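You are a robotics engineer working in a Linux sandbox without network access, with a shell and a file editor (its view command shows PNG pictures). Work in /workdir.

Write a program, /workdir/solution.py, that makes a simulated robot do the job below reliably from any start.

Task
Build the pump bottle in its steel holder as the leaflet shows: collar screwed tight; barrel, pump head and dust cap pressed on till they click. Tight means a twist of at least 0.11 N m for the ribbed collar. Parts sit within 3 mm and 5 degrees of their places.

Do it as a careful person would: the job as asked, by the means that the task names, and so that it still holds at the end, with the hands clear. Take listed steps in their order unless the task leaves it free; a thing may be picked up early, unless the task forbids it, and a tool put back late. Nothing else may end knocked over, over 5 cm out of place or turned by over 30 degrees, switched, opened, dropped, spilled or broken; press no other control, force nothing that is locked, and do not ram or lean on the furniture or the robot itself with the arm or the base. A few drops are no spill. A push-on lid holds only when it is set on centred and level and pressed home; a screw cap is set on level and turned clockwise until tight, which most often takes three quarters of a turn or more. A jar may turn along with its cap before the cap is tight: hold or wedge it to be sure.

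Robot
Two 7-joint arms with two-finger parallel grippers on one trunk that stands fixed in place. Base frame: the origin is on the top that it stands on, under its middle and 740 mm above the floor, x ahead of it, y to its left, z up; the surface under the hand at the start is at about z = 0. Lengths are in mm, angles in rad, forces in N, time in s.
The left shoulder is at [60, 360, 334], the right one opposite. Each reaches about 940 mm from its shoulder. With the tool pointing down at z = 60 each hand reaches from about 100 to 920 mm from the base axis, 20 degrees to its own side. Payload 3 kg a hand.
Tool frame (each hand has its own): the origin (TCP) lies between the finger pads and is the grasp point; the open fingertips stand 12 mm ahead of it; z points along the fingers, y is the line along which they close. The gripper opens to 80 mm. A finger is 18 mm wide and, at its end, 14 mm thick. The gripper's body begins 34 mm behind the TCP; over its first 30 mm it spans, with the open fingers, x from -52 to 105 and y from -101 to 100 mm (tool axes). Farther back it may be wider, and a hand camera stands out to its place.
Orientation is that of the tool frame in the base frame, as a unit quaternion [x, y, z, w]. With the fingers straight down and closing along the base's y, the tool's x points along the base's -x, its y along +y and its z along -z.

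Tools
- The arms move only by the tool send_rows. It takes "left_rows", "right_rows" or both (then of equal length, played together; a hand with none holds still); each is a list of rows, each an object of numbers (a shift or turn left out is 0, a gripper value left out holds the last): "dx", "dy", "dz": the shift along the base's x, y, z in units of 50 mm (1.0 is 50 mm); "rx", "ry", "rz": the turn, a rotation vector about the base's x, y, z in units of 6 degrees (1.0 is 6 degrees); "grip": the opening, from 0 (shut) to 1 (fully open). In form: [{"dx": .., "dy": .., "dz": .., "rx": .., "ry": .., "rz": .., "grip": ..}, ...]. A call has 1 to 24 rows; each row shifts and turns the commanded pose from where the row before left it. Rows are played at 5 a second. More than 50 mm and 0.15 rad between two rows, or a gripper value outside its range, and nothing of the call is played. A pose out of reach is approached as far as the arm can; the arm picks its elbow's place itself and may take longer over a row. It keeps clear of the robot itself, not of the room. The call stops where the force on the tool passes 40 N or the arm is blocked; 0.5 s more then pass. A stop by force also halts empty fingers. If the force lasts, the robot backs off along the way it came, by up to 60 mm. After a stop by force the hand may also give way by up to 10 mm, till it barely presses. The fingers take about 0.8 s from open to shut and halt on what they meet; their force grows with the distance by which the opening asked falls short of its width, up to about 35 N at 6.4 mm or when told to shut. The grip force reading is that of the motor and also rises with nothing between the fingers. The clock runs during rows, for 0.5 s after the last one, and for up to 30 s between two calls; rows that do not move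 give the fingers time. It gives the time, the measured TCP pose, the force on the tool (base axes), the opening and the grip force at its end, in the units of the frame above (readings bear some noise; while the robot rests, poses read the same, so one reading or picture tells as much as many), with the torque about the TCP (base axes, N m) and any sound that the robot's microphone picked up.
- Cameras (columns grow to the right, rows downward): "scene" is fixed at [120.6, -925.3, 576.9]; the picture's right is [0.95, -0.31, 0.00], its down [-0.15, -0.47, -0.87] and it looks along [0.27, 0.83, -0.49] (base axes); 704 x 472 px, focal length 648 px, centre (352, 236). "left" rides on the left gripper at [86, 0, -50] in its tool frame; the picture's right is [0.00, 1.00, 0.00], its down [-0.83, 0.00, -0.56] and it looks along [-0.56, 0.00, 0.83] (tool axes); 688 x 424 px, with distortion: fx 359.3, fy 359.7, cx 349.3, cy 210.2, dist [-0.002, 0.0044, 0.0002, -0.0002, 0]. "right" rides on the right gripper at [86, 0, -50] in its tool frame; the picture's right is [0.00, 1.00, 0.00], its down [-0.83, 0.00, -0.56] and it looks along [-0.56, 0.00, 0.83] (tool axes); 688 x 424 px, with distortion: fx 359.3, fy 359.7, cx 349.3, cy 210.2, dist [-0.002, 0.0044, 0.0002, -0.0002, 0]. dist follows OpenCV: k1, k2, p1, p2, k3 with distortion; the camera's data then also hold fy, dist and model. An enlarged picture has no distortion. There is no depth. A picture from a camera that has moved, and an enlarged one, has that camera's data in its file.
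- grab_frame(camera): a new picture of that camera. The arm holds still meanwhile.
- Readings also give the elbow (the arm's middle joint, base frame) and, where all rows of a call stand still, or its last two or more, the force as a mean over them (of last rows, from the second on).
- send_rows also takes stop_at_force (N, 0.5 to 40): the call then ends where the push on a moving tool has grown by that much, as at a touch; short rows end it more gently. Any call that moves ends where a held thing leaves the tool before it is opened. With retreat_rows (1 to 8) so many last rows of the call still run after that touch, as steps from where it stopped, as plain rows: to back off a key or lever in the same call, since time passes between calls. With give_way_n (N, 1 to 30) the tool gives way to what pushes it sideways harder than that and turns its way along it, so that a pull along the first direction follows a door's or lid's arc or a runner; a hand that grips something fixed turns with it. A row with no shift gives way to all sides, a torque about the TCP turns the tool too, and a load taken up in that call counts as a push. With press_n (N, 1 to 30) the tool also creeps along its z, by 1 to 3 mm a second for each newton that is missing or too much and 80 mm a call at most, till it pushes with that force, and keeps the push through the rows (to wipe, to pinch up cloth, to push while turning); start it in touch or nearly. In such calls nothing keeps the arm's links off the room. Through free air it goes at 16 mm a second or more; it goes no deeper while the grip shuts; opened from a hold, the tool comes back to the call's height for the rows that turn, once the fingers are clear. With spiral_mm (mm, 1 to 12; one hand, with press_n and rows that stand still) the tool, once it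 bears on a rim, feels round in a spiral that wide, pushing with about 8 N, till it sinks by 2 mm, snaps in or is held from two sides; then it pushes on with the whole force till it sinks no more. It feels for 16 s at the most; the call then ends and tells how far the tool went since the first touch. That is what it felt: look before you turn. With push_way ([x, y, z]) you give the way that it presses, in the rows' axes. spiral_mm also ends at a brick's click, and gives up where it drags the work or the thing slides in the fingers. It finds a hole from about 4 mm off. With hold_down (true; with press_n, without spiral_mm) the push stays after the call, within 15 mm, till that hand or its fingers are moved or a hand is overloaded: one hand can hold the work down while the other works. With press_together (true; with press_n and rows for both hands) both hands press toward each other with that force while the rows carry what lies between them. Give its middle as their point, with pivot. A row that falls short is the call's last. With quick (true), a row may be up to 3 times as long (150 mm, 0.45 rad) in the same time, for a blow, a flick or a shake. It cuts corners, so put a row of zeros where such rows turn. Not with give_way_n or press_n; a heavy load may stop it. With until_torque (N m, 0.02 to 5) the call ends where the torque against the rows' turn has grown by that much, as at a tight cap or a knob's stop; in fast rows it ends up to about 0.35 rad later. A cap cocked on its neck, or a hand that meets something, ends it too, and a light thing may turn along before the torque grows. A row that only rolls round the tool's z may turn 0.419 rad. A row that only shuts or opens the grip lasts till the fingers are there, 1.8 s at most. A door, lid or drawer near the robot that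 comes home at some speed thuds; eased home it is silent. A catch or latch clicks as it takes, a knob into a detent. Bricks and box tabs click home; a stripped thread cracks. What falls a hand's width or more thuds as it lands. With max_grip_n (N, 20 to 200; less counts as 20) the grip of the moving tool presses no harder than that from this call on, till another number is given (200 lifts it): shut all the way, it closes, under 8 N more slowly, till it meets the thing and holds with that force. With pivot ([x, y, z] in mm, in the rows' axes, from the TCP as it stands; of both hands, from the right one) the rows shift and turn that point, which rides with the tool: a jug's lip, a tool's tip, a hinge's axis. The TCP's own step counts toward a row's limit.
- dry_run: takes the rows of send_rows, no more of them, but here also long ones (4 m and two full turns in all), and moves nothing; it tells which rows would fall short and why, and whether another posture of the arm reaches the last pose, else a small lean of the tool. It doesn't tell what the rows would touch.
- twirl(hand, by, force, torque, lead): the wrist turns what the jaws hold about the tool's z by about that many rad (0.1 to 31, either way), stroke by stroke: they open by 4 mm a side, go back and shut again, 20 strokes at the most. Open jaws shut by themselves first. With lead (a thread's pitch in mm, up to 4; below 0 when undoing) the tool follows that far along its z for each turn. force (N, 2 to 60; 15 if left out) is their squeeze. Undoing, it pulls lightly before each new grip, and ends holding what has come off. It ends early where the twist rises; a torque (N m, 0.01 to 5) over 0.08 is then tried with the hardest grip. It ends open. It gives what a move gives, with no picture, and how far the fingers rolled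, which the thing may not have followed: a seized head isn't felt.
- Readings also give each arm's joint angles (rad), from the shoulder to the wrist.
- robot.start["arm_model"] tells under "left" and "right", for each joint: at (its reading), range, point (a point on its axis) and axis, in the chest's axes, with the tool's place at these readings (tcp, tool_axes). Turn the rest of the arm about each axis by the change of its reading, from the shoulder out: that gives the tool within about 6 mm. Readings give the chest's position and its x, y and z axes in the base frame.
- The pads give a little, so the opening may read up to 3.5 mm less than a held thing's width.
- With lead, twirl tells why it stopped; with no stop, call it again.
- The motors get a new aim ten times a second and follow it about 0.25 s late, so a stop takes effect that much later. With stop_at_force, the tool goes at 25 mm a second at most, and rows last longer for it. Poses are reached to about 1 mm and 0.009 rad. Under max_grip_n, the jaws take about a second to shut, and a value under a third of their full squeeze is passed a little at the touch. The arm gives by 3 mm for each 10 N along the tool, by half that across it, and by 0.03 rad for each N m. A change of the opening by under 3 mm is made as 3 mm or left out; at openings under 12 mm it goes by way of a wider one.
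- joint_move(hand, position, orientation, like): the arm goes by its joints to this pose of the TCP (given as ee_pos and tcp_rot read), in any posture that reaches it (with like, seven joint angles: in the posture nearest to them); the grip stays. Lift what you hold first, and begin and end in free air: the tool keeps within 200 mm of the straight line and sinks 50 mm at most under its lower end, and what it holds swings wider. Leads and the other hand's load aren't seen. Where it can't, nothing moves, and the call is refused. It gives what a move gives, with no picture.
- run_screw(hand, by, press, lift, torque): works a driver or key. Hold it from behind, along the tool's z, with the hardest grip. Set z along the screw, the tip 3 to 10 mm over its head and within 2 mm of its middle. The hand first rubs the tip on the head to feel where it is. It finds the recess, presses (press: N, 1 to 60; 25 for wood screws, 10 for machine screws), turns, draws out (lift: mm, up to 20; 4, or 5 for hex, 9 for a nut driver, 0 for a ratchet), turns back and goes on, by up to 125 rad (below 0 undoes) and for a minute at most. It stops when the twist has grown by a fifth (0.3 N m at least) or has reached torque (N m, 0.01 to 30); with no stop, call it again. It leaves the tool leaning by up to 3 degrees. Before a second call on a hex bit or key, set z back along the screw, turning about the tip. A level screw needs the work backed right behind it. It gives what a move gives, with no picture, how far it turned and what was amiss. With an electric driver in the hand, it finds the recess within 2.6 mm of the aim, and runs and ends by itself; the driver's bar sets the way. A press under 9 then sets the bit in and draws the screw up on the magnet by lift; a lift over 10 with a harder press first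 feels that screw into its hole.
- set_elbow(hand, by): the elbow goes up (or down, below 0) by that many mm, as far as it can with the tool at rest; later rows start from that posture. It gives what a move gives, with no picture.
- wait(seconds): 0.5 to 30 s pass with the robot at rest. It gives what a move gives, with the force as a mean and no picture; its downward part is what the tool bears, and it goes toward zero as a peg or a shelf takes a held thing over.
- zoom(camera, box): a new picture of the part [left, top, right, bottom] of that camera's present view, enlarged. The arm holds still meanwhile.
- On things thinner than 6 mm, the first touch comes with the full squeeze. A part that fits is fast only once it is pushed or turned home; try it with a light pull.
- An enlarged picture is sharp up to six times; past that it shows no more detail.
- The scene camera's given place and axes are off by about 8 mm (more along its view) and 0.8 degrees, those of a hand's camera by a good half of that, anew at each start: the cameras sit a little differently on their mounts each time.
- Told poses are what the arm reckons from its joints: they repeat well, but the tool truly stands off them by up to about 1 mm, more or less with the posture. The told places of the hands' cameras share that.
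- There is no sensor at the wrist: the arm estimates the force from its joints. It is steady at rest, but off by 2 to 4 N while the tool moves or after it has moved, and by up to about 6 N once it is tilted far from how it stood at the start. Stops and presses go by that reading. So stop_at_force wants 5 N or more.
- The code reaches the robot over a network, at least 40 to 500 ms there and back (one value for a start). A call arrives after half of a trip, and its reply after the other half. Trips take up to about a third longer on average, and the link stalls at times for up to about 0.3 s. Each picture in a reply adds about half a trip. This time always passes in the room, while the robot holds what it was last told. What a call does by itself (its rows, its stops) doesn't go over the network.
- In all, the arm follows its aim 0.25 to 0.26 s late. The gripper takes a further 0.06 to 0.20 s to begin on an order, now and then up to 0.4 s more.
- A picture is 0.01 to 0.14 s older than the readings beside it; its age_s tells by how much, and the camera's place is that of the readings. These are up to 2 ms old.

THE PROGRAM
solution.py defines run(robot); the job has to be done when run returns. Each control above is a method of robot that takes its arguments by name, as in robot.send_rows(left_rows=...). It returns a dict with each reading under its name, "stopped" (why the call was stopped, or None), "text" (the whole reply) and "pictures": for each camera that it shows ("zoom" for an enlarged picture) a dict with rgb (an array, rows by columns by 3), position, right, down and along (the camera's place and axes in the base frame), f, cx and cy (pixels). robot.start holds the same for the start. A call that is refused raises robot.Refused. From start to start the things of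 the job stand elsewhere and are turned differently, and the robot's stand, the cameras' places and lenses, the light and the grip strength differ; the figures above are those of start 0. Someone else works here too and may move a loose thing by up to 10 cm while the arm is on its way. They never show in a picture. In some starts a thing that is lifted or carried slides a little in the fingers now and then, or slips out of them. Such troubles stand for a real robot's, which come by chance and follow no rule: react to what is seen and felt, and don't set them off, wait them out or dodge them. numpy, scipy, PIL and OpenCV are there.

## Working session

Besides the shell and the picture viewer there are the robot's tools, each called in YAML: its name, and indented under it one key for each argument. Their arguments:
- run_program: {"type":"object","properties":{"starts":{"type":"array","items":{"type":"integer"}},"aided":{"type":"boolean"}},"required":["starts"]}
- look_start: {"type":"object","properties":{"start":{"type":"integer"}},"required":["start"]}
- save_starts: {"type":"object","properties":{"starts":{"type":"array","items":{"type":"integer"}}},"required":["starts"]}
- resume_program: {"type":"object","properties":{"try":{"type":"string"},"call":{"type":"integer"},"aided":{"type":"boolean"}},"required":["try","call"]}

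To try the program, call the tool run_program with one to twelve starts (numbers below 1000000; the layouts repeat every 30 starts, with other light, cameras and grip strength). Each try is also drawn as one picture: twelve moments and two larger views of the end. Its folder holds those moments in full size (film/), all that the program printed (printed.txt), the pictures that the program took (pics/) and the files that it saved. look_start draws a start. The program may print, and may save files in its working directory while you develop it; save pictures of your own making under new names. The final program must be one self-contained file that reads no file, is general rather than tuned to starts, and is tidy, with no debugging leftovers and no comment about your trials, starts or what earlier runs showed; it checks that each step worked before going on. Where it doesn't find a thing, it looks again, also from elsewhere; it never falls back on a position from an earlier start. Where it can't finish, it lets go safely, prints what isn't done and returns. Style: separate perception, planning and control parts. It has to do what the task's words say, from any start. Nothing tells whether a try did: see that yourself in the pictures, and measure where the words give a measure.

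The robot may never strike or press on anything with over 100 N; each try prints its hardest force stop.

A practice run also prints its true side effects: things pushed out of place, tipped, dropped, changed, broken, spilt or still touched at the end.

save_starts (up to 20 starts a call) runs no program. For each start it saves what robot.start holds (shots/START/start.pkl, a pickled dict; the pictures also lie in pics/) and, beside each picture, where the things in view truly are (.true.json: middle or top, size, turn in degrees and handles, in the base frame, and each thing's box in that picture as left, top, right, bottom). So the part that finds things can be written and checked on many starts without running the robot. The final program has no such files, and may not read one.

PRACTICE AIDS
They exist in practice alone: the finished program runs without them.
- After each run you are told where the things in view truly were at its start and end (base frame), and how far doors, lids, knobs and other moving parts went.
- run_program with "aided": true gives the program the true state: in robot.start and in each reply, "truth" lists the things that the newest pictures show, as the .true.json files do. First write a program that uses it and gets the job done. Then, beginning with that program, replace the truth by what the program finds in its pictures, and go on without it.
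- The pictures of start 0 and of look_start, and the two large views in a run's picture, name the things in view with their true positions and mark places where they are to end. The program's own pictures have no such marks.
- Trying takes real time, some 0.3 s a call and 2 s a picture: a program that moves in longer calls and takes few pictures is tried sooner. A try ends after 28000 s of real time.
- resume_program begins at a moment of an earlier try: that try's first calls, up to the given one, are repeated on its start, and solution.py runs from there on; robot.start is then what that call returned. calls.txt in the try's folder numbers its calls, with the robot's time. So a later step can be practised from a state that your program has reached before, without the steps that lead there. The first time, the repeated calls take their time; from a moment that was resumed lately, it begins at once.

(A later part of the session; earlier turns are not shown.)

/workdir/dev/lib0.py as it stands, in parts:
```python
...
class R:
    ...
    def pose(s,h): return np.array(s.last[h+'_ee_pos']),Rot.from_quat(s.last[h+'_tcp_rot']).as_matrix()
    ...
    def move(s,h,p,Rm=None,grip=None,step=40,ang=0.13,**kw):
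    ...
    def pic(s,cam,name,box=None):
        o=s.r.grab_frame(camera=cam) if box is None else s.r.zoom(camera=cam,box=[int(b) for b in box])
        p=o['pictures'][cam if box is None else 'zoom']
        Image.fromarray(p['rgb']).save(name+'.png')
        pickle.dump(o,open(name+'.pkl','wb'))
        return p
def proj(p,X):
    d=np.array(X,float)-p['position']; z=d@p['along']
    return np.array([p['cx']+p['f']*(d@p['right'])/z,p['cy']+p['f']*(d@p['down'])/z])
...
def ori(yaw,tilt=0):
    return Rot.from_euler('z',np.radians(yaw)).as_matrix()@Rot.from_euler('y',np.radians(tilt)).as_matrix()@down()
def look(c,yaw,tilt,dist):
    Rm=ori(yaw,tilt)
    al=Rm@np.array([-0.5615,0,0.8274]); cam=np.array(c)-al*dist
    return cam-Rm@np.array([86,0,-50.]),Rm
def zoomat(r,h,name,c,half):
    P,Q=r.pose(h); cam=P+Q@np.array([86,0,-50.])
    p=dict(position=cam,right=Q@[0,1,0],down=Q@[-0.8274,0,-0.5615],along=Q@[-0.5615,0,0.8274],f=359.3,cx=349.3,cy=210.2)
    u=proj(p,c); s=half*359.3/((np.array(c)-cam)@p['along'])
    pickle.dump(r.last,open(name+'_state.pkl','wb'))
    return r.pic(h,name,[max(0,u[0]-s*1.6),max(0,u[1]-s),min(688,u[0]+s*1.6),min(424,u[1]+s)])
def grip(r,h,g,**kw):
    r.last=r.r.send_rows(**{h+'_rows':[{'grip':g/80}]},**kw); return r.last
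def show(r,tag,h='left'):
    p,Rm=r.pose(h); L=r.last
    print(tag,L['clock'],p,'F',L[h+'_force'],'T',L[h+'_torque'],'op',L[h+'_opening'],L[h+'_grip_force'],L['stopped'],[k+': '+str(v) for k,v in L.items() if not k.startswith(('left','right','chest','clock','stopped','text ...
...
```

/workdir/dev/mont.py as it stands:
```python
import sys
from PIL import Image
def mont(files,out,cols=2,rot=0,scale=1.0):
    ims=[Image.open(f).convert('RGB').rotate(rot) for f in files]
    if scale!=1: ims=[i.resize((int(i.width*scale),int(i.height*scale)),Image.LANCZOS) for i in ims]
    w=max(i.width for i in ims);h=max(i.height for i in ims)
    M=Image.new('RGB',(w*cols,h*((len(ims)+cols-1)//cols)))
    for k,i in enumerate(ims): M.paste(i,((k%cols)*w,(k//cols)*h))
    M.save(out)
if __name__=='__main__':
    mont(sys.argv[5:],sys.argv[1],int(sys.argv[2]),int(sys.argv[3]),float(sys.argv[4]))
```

View /tmp/b.png

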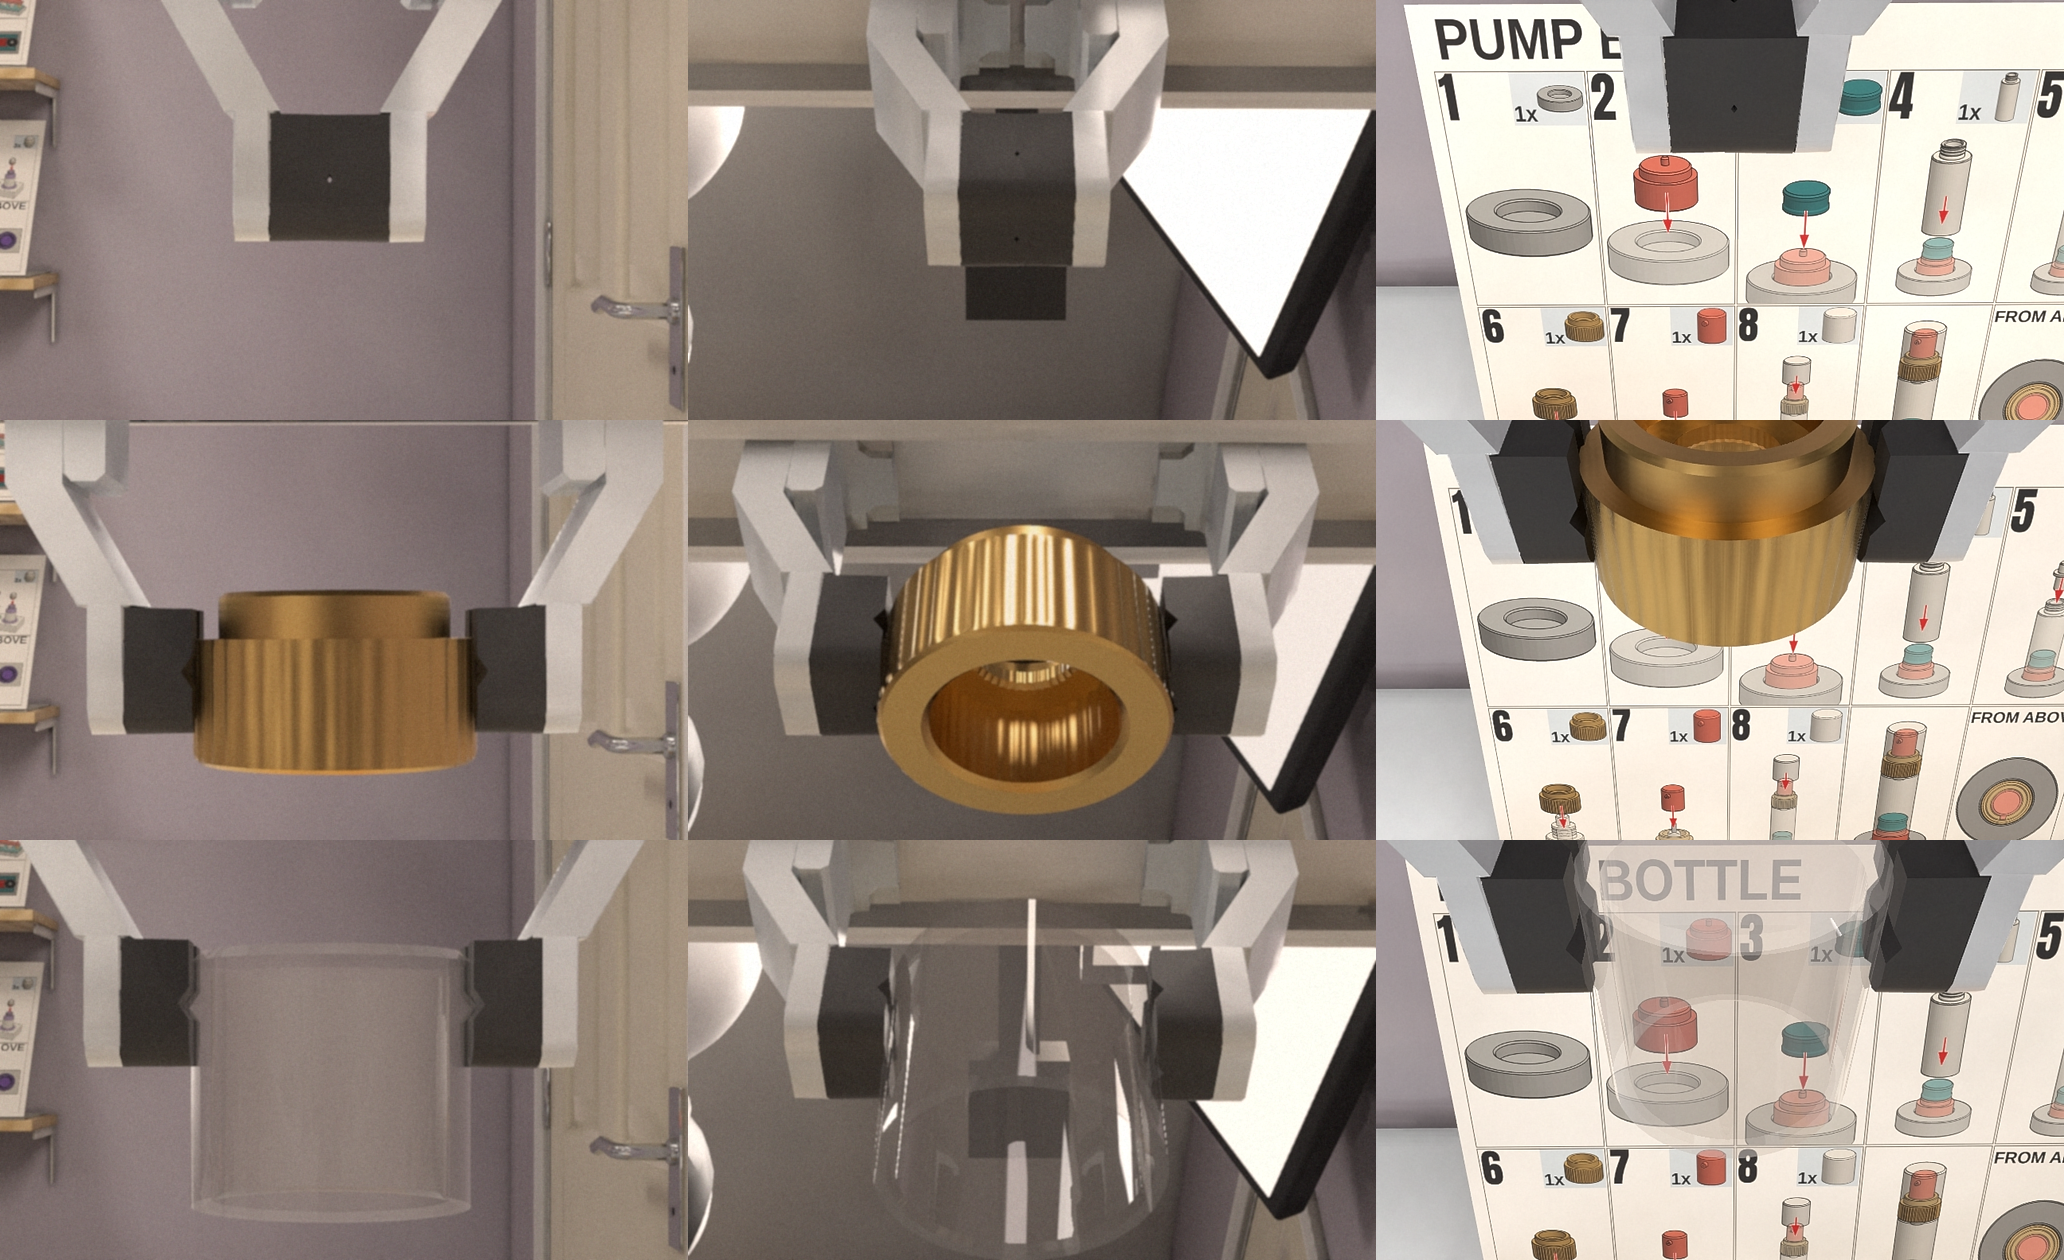

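```bash
cd /workdir; cat >> dev/lib0.py <<'E'
def fine(r,h,p,Rm=None,tol=0.45):
    for i in range(5):
        r.move(h,p,Rm)
        if np.linalg.norm((r.pose(h)[0]-p)[:2])<tol: break
def rows(r,h,rs,**kw):
    r.last=r.r.send_rows(**{h+'_rows':rs},**kw); return r.last
def sidepic(r,name,c,half=45):
    u=proj(r.r.start['pictures']['scene'],c); r.pic('scene',name,[u[0]-half,u[1]-half*.67,u[0]+half,u[1]+half*.67])
E
cat dev/lib0.py > solution.py; cat >> solution.py <<'E'
def run(robot):
    r=R(robot)
    T={t['name']:t for t in robot.start['truth']}
    H=np.array(T['steel bottle holder']['centre'])
    p,Rm=look([H[0],H[1],80],150,-40,330); r.move('right',[450,-550,380]); r.move('right',p,Rm); show(r,'watch','right')
    for n,z,w,yaw,top in [('bottle foot',32,40,-45,27),('piston',24,32,-20,48),('frosted barrel',87,40,-90,62),('pump',46,14,0,128),('ribbed collar',25,40,-45,152)]:
        c=np.array(T[n]['centre']); nm=n.split()[-1]
        r.move('left',[c[0],c[1],200],ori(yaw),grip=(w+16)/80); 
        r.move('left',[c[0],c[1],z+30]); fine(r,'left',[c[0],c[1],z])
        grip(r,'left',0); show(r,n); zg=r.pose('left')[0][2]-9
        r.move('left',[c[0],c[1],230]); r.move('left',[H[0],H[1],230],ori(-45))
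        fine(r,'left',[H[0],H[1],top+zg+5]); show(r,'hover')
        zoomat(r,'left',nm+'_hover',[H[0],H[1],top],45)
        rows(r,'left',[{'dz':-2/50}]*24,stop_at_force=7); show(r,'touch'); print('   base at',r.pose('left')[0][2]-zg)
        zoomat(r,'right',nm+'_touch',[H[0],H[1],top],45)
        rows(r,'left',[{}]*8,press_n=8); show(r,'press8'); print('   base at',r.pose('left')[0][2]-zg)
        if nm=='barrel':
            for f in (15,22,30):
                rows(r,'left',[{}]*10,press_n=f); show(r,'press%d'%f); print('   base at',r.pose('left')[0][2]-zg)
        zoomat(r,'right',nm+'_press',[H[0],H[1],top],45)
        if nm=='collar': break
        grip(r,'left',w+12); p=r.pose('left')[0]; r.move('left',[p[0],p[1],230])
        print([(t['name'],t['centre'],t['foot_top_z'],t['tilt']) for t in robot.grab_frame(camera='right')['truth'] if t['name']==n])
E
```

```text
(no output)
```

run_program:
  starts: [22]
  aided: true

```text
start 22: the program ran to its end; ended at 128 s after 89 calls; force stops 1, the hardest at 57 N; side effects: pump collar is still touched; dispenser leaflet is still touched; picture: runs/013_start22/film.png
truly, at the start (base frame, mm): steel bottle holder middle [247.0, -120.0, 18.0], turned -90.0 degrees; bottle foot middle [227.0, 64.0, 24.0], turned 114.0 degrees; piston middle [162.0, -91.0, 16.0], turned 65.0 degrees; pump middle [279.0, -45.0, 32.0], turned -55.0 degrees; frosted barrel middle [337.0, 30.0, 54.0], turned -90.0 degrees; ribbed collar middle [214.0, -208.0, 21.0], turned 121.0 degrees; pump head middle [337.0, -33.0, 22.0], turned 131.0 degrees; dust cap middle [270.0, -318.0, 27.0], turned -117.0 degrees; pump bottle leaflet middle [529.0, -120.0, 133.0], turned -90.0 degrees; pump kit board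 middle [287.0, -120.0, 12.0], turned -90.0 degrees
truly, at the end (base frame, mm): steel bottle holder middle [247.0, -120.0, 18.0], turned -90.0 degrees; bottle foot middle [247.0, -120.0, 33.0], turned 114.0 degrees; piston middle [247.0, -121.0, 50.0], turned 43.0 degrees; pump middle [247.0, -121.0, 130.0], turned -103.0 degrees; frosted barrel middle [247.0, -121.0, 82.0], turned -44.0 degrees; ribbed collar middle [247.0, -121.0, 131.0], turned 122.0 degrees; pump head middle [337.0, -33.0, 22.0], turned 131.0 degrees; dust cap middle [270.0, -318.0, 27.0], turned -117.0 degrees; pump kit board middle [287.0, -120.0, 12.0], turned -90.0 degrees; pump bottle leaflet middle [544.0, -103.0, 133.0], turned -87.0 degrees
[ 247.6 -120.8  119.9] F [-1.7, 0.5, 0.3] T [-0.13, -0.19, 0.1] op 39.4 31.3 stopped in row 16 (left hand): the force on the tool changed by as much as was asked; the commanded pose now lies on the row's line, as far along as the tool got []
   base at 41.5
press8 70.4 [ 247.2 -120.7  119.7] F [-1.3, 0.4, 7.4] T [-0.13, -0.13, 0.14] op 39.4 30.7 None []
   base at 41.3
press15 73.1 [ 247.5 -121.2  117.8] F [-0.8, 0.6, 13.9] T [-0.04, -0.02, 0.08] op 39.4 30.7 None []
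   base at 39.39999999999999
press22 75.8 [ 247.8 -121.8  114.9] F [-1.5, 5.4, 22.6] T [-0.14, -0.35, 0.01] op 39.4 30.6 None ['heard: snap']
   base at 36.5
press30 78.5 [ 248.1 -122.1  114.7] F [-2.6, 5.3, 29.6] T [-0.12, -0.29, 0.02] op 39.4 30.4 None []
   base at 36.3
[('frosted barrel', [247.0, -121.0, 82.0], [37.0, 127.0], 0)]
STOP stopped in row 1 (left hand): the force on the tool passed its limit at 57 N (the readings are from after the stop); the commanded pose is now the measured one
pump 91.0 [279.1 -45.4  46.6] F [-1.3, 0.8, -0.9] T [0.05, -0.25, 0.14] op 12.6 31.0 None ['stops so far: 1, the hardest at 57 N']
hover 97.6 [ 247.2 -119.8  169.8] F [-0.3, -0.5, -0.5] T [-0.14, 0.04, -0.01] op 12.6 31.2 None ['stops so far: 1, the hardest at 57 N']
touch 101.7 [ 247.1 -120.3  144.6] F [-1.9, 0.3, 1.6] T [-0.14, -0.19, 0.03] op 12.6 31.0 stopped in row 15 (left hand): the force on the tool changed by as much as was asked; the commanded pose now lies on the row's line, as far along as the tool got ['stops so far: 1, the hardest at 57 N']
   base at 107.0
press8 104.4 [ 246.7 -120.5  144.2] F [0.6, -0.1, 8.0] T [-0.04, -0.01, 0.15] op 12.6 31.1 None ['stops so far: 1, the hardest at 57 N']
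   base at 106.6
[('pump', [247.0, -120.0, 130.0], [107.0, 153.0], 0)]
ribbed collar 114.0 [ 213.5 -208.3   24.7] F [-1.7, -0.7, -0.4] T [-0.08, -0.22, 0.04] op 39.1 30.7 None ['stops so far: 1, the hardest at 57 N']
hover 119.2 [ 246.9 -119.6  172.5] F [-0.1, -0.9, -1.2] T [0.0, 0.04, 0.09] op 39.1 30.9 None ['stops so far: 1, the hardest at 57 N']
touch 124.5 [ 246.7 -120.   135.5] F [0.6, 0.9, 0.2] T [-0.09, 0.13, 0.15] op 39.1 31.0 stopped in row 22 (left hand): the force on the tool changed by as much as was asked; the commanded pose now lies on the row's line, as far along as the tool got ['stops so far: 1, the hardest at 57 N']
   base at 119.8
press8 127.2 [ 246.9 -120.6  135. ] F [1.0, 1.1, 6.8] T [-0.02, 0.17, 0.17] op 38.8 31.5 None ['stops so far: 1, the hardest at 57 N']
   base at 119.3
```

```bash
cd /workdir; cd $(ls -d runs/* | tail -1); pwd; cut -c1-330 printed.txt; python3 /workdir/dev/mont.py /tmp/b.png 3 180 0.8 {foot,piston,barrel,pump,collar}_{hover,touch,press}.png; tail -3 calls.txt
```

```text
/workdir/runs/013_start22
watch 6.8 [ 437.1 -228.1  187.4] F [-1.9, -1.9, 3.7] T [0.15, -0.34, -0.36] op 79.9 0.0 None []
bottle foot 13.4 [227.   63.9  32.4] F [-0.8, -0.2, -0.2] T [-0.03, 0.07, 0.29] op 38.8 31.4 None []
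hover 22.0 [ 246.8 -119.2   55.9] F [-0.7, -1.5, 0.8] T [0.07, -0.06, 0.15] op 38.8 30.9 None []
touch 24.9 [ 247.5 -119.8   42.4] F [-1.8, 1.6, 2.0] T [-0.17, -0.07, 0.16] op 38.8 29.7 stopped in row 9 (left hand): the force on the tool changed by as much as was asked; the commanded pose now lies on the row's line, as far along as the tool got []
   base at 19.0
press8 27.6 [ 247.5 -119.9   42.4] F [-1.0, 1.8, 8.2] T [-0.11, -0.08, 0.19] op 38.8 30.4 None []
   base at 19.0
[('bottle foot', [247.0, -120.0, 34.0], [19.0, 48.0], 0)]
piston 36.6 [161.9 -90.8  23.3] F [-1.4, -1.4, -0.3] T [0.19, -0.09, 0.05] op 31.3 30.7 None []
hover 41.6 [ 246.9 -119.7   67. ] F [-0.2, -0.7, 0.7] T [0.03, 0.11, 0.07] op 31.3 31.1 None []
touch 44.3 [ 246.9 -120.6   57.7] F [-0.2, 0.8, 1.7] T [-0.11, 0.09, 0.17] op 31.3 30.9 stopped in row 8 (left hand): the force on the tool changed by as much as was asked; the commanded pose now lies on the row's line, as far along as the tool got []
   base at 43.400000000000006
press8 47.0 [ 247.1 -121.    57.3] F [-1.4, -0.1, 9.7] T [-0.06, 0.07, 0.16] op 31.3 30.9 None []
   base at 43.0
[('piston', [247.0, -121.0, 50.0], [43.0, 58.0], 0)]
frosted barrel 56.9 [336.9  30.2  87.4] F [-1.0, 1.1, 0.1] T [-0.25, -0.18, -0.01] op 39.4 31.4 None []
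hover 63.5 [ 246.9 -119.9  145.2] F [-2.5, 0.9, 1.2] T [-0.23, -0.35, 0.03] op 39.4 31.3 None []
touch 67.7 [ 247.6 -120.8  119.9] F [-1.7, 0.5, 0.3] T [-0.13, -0.19, 0.1] op 39.4 31.3 stopped in row 16 (left hand): the force on the tool changed by as much as was asked; the commanded pose now lies on the row's line, as far along as the tool got []
   base at 41.5
press8 70.4 [ 247.2 -120.7  119.7] F [-1.3, 0.4, 7.4] T [-0.13, -0.13, 0.14] op 39.4 30.7 None []
   base at 41.3
press15 73.1 [ 247.5 -121.2  117.8] F [-0.8, 0.6, 13.9] T [-0.04, -0.02, 0.08] op 39.4 30.7 None []
   base at 39.39999999999999
press22 75.8 [ 247.8 -121.8  114.9] F [-1.5, 5.4, 22.6] T [-0.14, -0.35, 0.01] op 39.4 30.6 None ['heard: snap']
   base at 36.5
press30 78.5 [ 248.1 -122.1  114.7] F [-2.6, 5.3, 29.6] T [-0.12, -0.29, 0.02] op 39.4 30.4 None []
   base at 36.3
[('frosted barrel', [247.0, -121.0, 82.0], [37.0, 127.0], 0)]
STOP stopped in row 1 (left hand): the force on the tool passed its limit at 57 N (the readings are from after the stop); the commanded pose is now the measured one
pump 91.0 [279.1 -45.4  46.6] F [-1.3, 0.8, -0.9] T [0.05, -0.25, 0.14] op 12.6 31.0 None ['stops so far: 1, the hardest at 57 N']
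hover 97.6 [ 247.2 -119.8  169.8] F [-0.3, -0.5, -0.5] T [-0.14, 0.04, -0.01] op 12.6 31.2 None ['stops so far: 1, the hardest at 57 N']
touch 101.7 [ 247.1 -120.3  144.6] F [-1.9, 0.3, 1.6] T [-0.14, -0.19, 0.03] op 12.6 31.0 stopped in row 15 (left hand): the force on the tool changed by as much as was asked; the commanded pose now lies on the row's line, as far along as the tool got ['stops so far: 1, the hardest at 57 N']
   base at 107.0
press8 104.4 [ 246.7 -120.5  144.2] F [0.6, -0.1, 8.0] T [-0.04, -0.01, 0.15] op 12.6 31.1 None ['stops so far: 1, the hardest at 57 N']
   base at 106.6
[('pump', [247.0, -120.0, 130.0], [107.0, 153.0], 0)]
ribbed collar 114.0 [ 213.5 -208.3   24.7] F [-1.7, -0.7, -0.4] T [-0.08, -0.22, 0.04] op 39.1 30.7 None ['stops so far: 1, the hardest at 57 N']
hover 119.2 [ 246.9 -119.6  172.5] F [-0.1, -0.9, -1.2] T [0.0, 0.04, 0.09] op 39.1 30.9 None ['stops so far: 1, the hardest at 57 N']
touch 124.5 [ 246.7 -120.   135.5] F [0.6, 0.9, 0.2] T [-0.09, 0.13, 0.15] op 39.1 31.0 stopped in row 22 (left hand): the force on the tool changed by as much as was asked; the commanded pose now lies on the row's line, as far along as the tool got ['stops so far: 1, the hardest at 57 N']
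   base at 119.8
press8 127.2 [ 246.9 -120.6  135. ] F [1.0, 1.1, 6.8] T [-0.02, 0.17, 0.17] op 38.8 31.5 None ['stops so far: 1, the hardest at 57 N']
   base at 119.3
87 124.7 s zoom
88 127.2 s send_rows
89 127.4 s zoom
```

View /tmp/b.png

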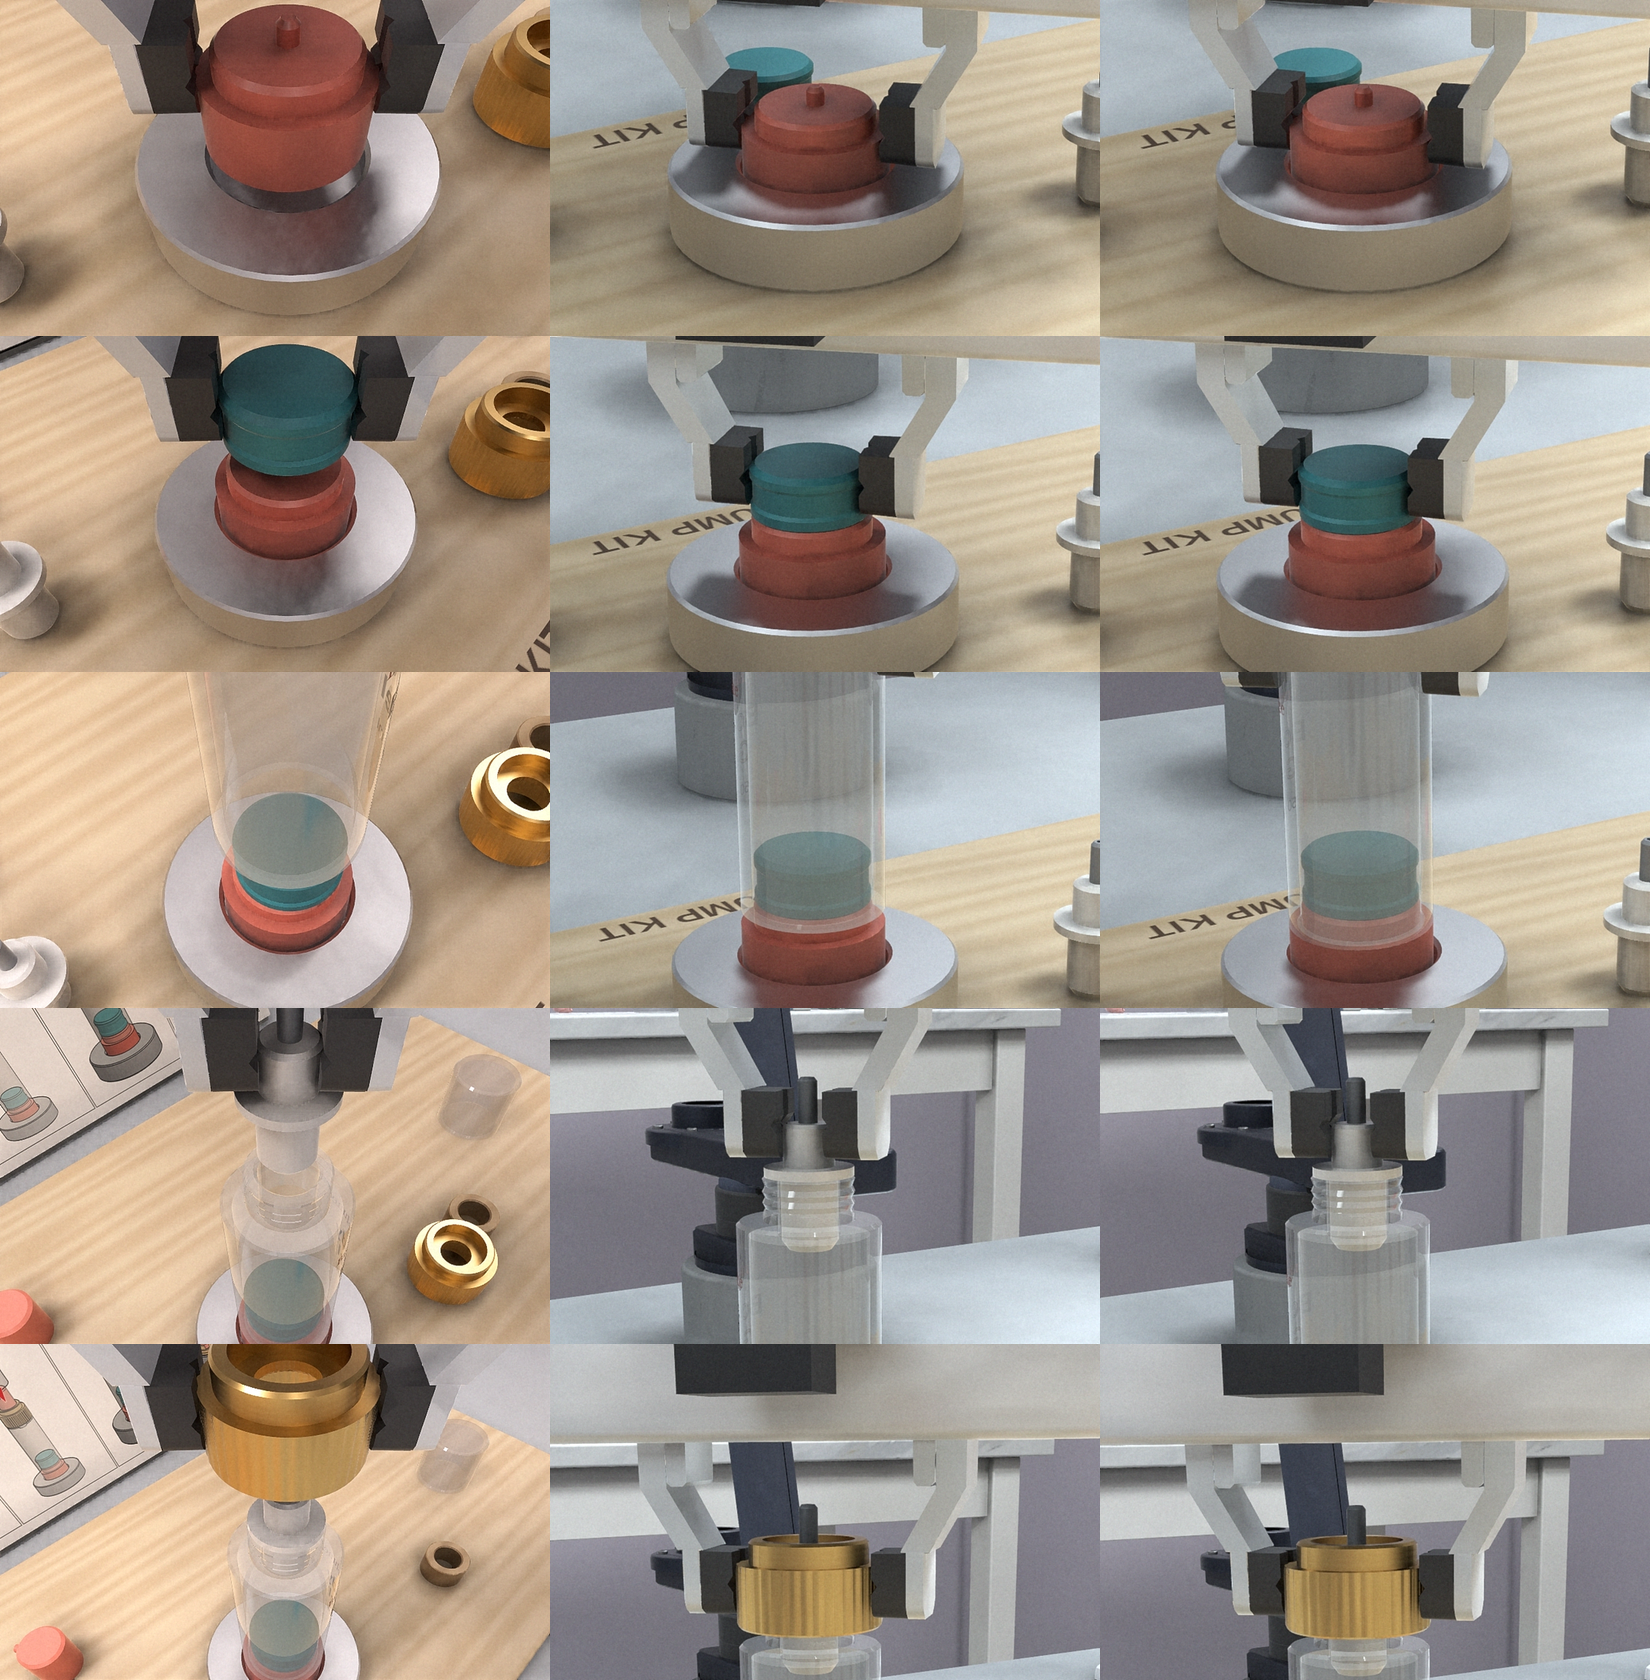

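```bash
cd /workdir; cat dev/lib0.py; echo ------; cat dev/kin.py; echo -----; tail -n 12 runs/013_start22/calls.txt; echo; sed -n '/^def run/,$p' solution.py; ls runs
```

```text
import numpy as np, pickle, json
from scipy.spatial.transform import Rotation as Rot
from PIL import Image
def down(yaw=0.0):
    return Rot.from_euler('z',yaw).as_matrix()@np.diag([-1.,1,-1])
class R:
    def __init__(s,robot):
        s.r=robot; s.last=robot.start; s.cmd={}
        for h in('left','right'): s.sync(h)
    def pose(s,h): return np.array(s.last[h+'_ee_pos']),Rot.from_quat(s.last[h+'_tcp_rot']).as_matrix()
    def sync(s,h): s.cmd[h]=s.pose(h)
    def move(s,h,p,Rm=None,grip=None,step=40,ang=0.13,**kw):
        p0,R0=s.pose(h)
        if Rm is None: Rm=R0
        d=np.array(p,float)-p0; rv=Rot.from_matrix(Rm@R0.T).as_rotvec()
        n=max(1,int(np.ceil(max(np.linalg.norm(d)/step,np.linalg.norm(rv)/ang))))
        row=dict(zip(('dx','dy','dz'),(d/n/50).tolist())); row.update(zip(('rx','ry','rz'),(np.degrees(rv)/n/6).tolist()))
        if grip is not None: row['grip']=grip
        while n>0:
            k=min(n,24); n-=k
            s.last=s.r.send_rows(**{h+'_rows':[row]*k},**kw)
            if s.last['stopped']: print('STOP',s.last['stopped']); break
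        return s.last
    def pic(s,cam,name,box=None):
        o=s.r.grab_frame(camera=cam) if box is None else s.r.zoom(camera=cam,box=[int(b) for b in box])
        p=o['pictures'][cam if box is None else 'zoom']
        Image.fromarray(p['rgb']).save(name+'.png')
        pickle.dump(o,open(name+'.pkl','wb'))
        return p
def proj(p,X):
    d=np.array(X,float)-p['position']; z=d@p['along']
    return np.array([p['cx']+p['f']*(d@p['right'])/z,p['cy']+p['f']*(d@p['down'])/z])
np.set_printoptions(precision=2,suppress=True,linewidth=200)
def ori(yaw,tilt=0):
    return Rot.from_euler('z',np.radians(yaw)).as_matrix()@Rot.from_euler('y',np.radians(tilt)).as_matrix()@down()
def look(c,yaw,tilt,dist):
    Rm=ori(yaw,tilt)
    al=Rm@np.array([-0.5615,0,0.8274]); cam=np.array(c)-al*dist
    return cam-Rm@np.array([86,0,-50.]),Rm
def zoomat(r,h,name,c,half):
    P,Q=r.pose(h); cam=P+Q@np.array([86,0,-50.])
    p=dict(position=cam,right=Q@[0,1,0],down=Q@[-0.8274,0,-0.5615],along=Q@[-0.5615,0,0.8274],f=359.3,cx=349.3,cy=210.2)
    u=proj(p,c); s=half*359.3/((np.array(c)-cam)@p['along'])
    pickle.dump(r.last,open(name+'_state.pkl','wb'))
    return r.pic(h,name,[max(0,u[0]-s*1.6),max(0,u[1]-s),min(688,u[0]+s*1.6),min(424,u[1]+s)])
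def grip(r,h,g,**kw):
    r.last=r.r.send_rows(**{h+'_rows':[{'grip':g/80}]},**kw); return r.last
def show(r,tag,h='left'):
    p,Rm=r.pose(h); L=r.last
    print(tag,L['clock'],p,'F',L[h+'_force'],'T',L[h+'_torque'],'op',L[h+'_opening'],L[h+'_grip_force'],L['stopped'],[k+': '+str(v) for k,v in L.items() if not k.startswith(('left','right','chest','clock','stopped','text','pictures','truth','arm_model'))])
def tru(r,name,cam='left'):
    o=r.r.grab_frame(camera=cam)
    for t in o['truth']:
        if name in t['name']: return t
def fine(r,h,p,Rm=None,tol=0.45):
    for i in range(5):
        r.move(h,p,Rm)
        if np.linalg.norm((r.pose(h)[0]-p)[:2])<tol: break
def rows(r,h,rs,**kw):
    r.last=r.r.send_rows(**{h+'_rows':rs},**kw); return r.last
def sidepic(r,name,c,half=45):
    u=proj(r.r.start['pictures']['scene'],c); r.pic('scene',name,[u[0]-half,u[1]-half*.67,u[0]+half,u[1]+half*.67])
------
import numpy as np, pickle, json
from scipy.spatial.transform import Rotation as Rot
def rod(a,t):
    K=np.array([[0,-a[2],a[1]],[a[2],0,-a[0]],[-a[1],a[0],0]])
    return np.eye(3)+np.sin(t)*K+(1-np.cos(t))*K@K
class Kin:
    def __init__(s,m,chest):
        s.at=np.array(m['at']); s.rng=np.array(m['range']); s.pt=np.array(m['point'])+chest
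        s.ax=np.array(m['axis']); s.ax/=np.linalg.norm(s.ax,axis=1)[:,None]
        s.tcp=np.array(m['tcp'])+chest; s.R=np.array(m['tool_axes']).T
    def fk(s,q):
        R=np.eye(3); t=np.zeros(3); P=[];A=[]
        for i in range(7):
            P.append(R@s.pt[i]+t); A.append(R@s.ax[i])
            Ri=rod(s.ax[i],q[i]-s.at[i]); t=t+R@(s.pt[i]-Ri@s.pt[i]); R=R@Ri
        return R@s.tcp+t,R@s.R,np.array(P),np.array(A)
    def ik(s,p,Rm,q,it=100):
        q=np.array(q,float)
        for k in range(it):
            x,R,P,A=s.fk(q)
            e=np.r_[(p-x)/300,Rot.from_matrix(Rm@R.T).as_rotvec()]
            if np.abs(e).max()<1e-3: return q,True
            J=np.vstack([np.cross(A,x-P).T/300,A.T])
            free=np.ones(7,bool)
            for _ in range(3):
                Jf=J*free
                dq=Jf.T@np.linalg.solve(Jf@Jf.T+1e-3*np.eye(6),e)
                dq*=min(1,0.3/np.abs(dq).max())
                hit=((q+dq<s.rng[:,0])&(q<=s.rng[:,0]+1e-6))|((q+dq>s.rng[:,1])&(q>=s.rng[:,1]-1e-6))
                if not hit.any(): break
                free&=~hit
            q=np.clip(q+dq,s.rng[:,0],s.rng[:,1])
        return q,False
def down(yaw=0.0):
    return Rot.from_euler('z',yaw).as_matrix()@np.diag([-1.,1,-1])
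def truth(s):
    T={}
    for c in ['scene','left','right']:
        for t in json.load(open(f'/workdir/shots/{s}/pics/000_{c}.true.json'))['things']: T[t['name']]=t
    return T
-----
78 111.3 s send_rows
79 112.2 s send_rows
80 114.0 s send_rows
81 115.8 s send_rows
82 117.1 s send_rows
83 118.3 s send_rows
84 119.2 s send_rows
85 119.3 s zoom
86 124.5 s send_rows
87 124.7 s zoom
88 127.2 s send_rows
89 127.4 s zoom

def run(robot):
    r=R(robot)
    T={t['name']:t for t in robot.start['truth']}
    H=np.array(T['steel bottle holder']['centre'])
    p,Rm=look([H[0],H[1],80],150,-40,330); r.move('right',[450,-550,380]); r.move('right',p,Rm); show(r,'watch','right')
    for n,z,w,yaw,top in [('bottle foot',32,40,-45,27),('piston',24,32,-20,48),('frosted barrel',87,40,-90,62),('pump',46,14,0,128),('ribbed collar',25,40,-45,152)]:
        c=np.array(T[n]['centre']); nm=n.split()[-1]
        r.move('left',[c[0],c[1],200],ori(yaw),grip=(w+16)/80); 
        r.move('left',[c[0],c[1],z+30]); fine(r,'left',[c[0],c[1],z])
        grip(r,'left',0); show(r,n); zg=r.pose('left')[0][2]-9
        r.move('left',[c[0],c[1],230]); r.move('left',[H[0],H[1],230],ori(-45))
        fine(r,'left',[H[0],H[1],top+zg+5]); show(r,'hover')
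        zoomat(r,'left',nm+'_hover',[H[0],H[1],top],45)
        rows(r,'left',[{'dz':-2/50}]*24,stop_at_force=7); show(r,'touch'); print('   base at',r.pose('left')[0][2]-zg)
        zoomat(r,'right',nm+'_touch',[H[0],H[1],top],45)
        rows(r,'left',[{}]*8,press_n=8); show(r,'press8'); print('   base at',r.pose('left')[0][2]-zg)
        if nm=='barrel':
            for f in (15,22,30):
                rows(r,'left',[{}]*10,press_n=f); show(r,'press%d'%f); print('   base at',r.pose('left')[0][2]-zg)
        zoomat(r,'right',nm+'_press',[H[0],H[1],top],45)
        if nm=='collar': break
        grip(r,'left',w+12); p=r.pose('left')[0]; r.move('left',[p[0],p[1],230])
        print([(t['name'],t['centre'],t['foot_top_z'],t['tilt']) for t in robot.grab_frame(camera='right')['truth'] if t['name']==n])
002_start1
004_start0
005_start0
006_start22
007_start22
008_start22
009_start22
010_start22
010_start7
011_start112
011_start142
011_start172
011_start22
011_start52
011_start82
012_start5
013_start22
```

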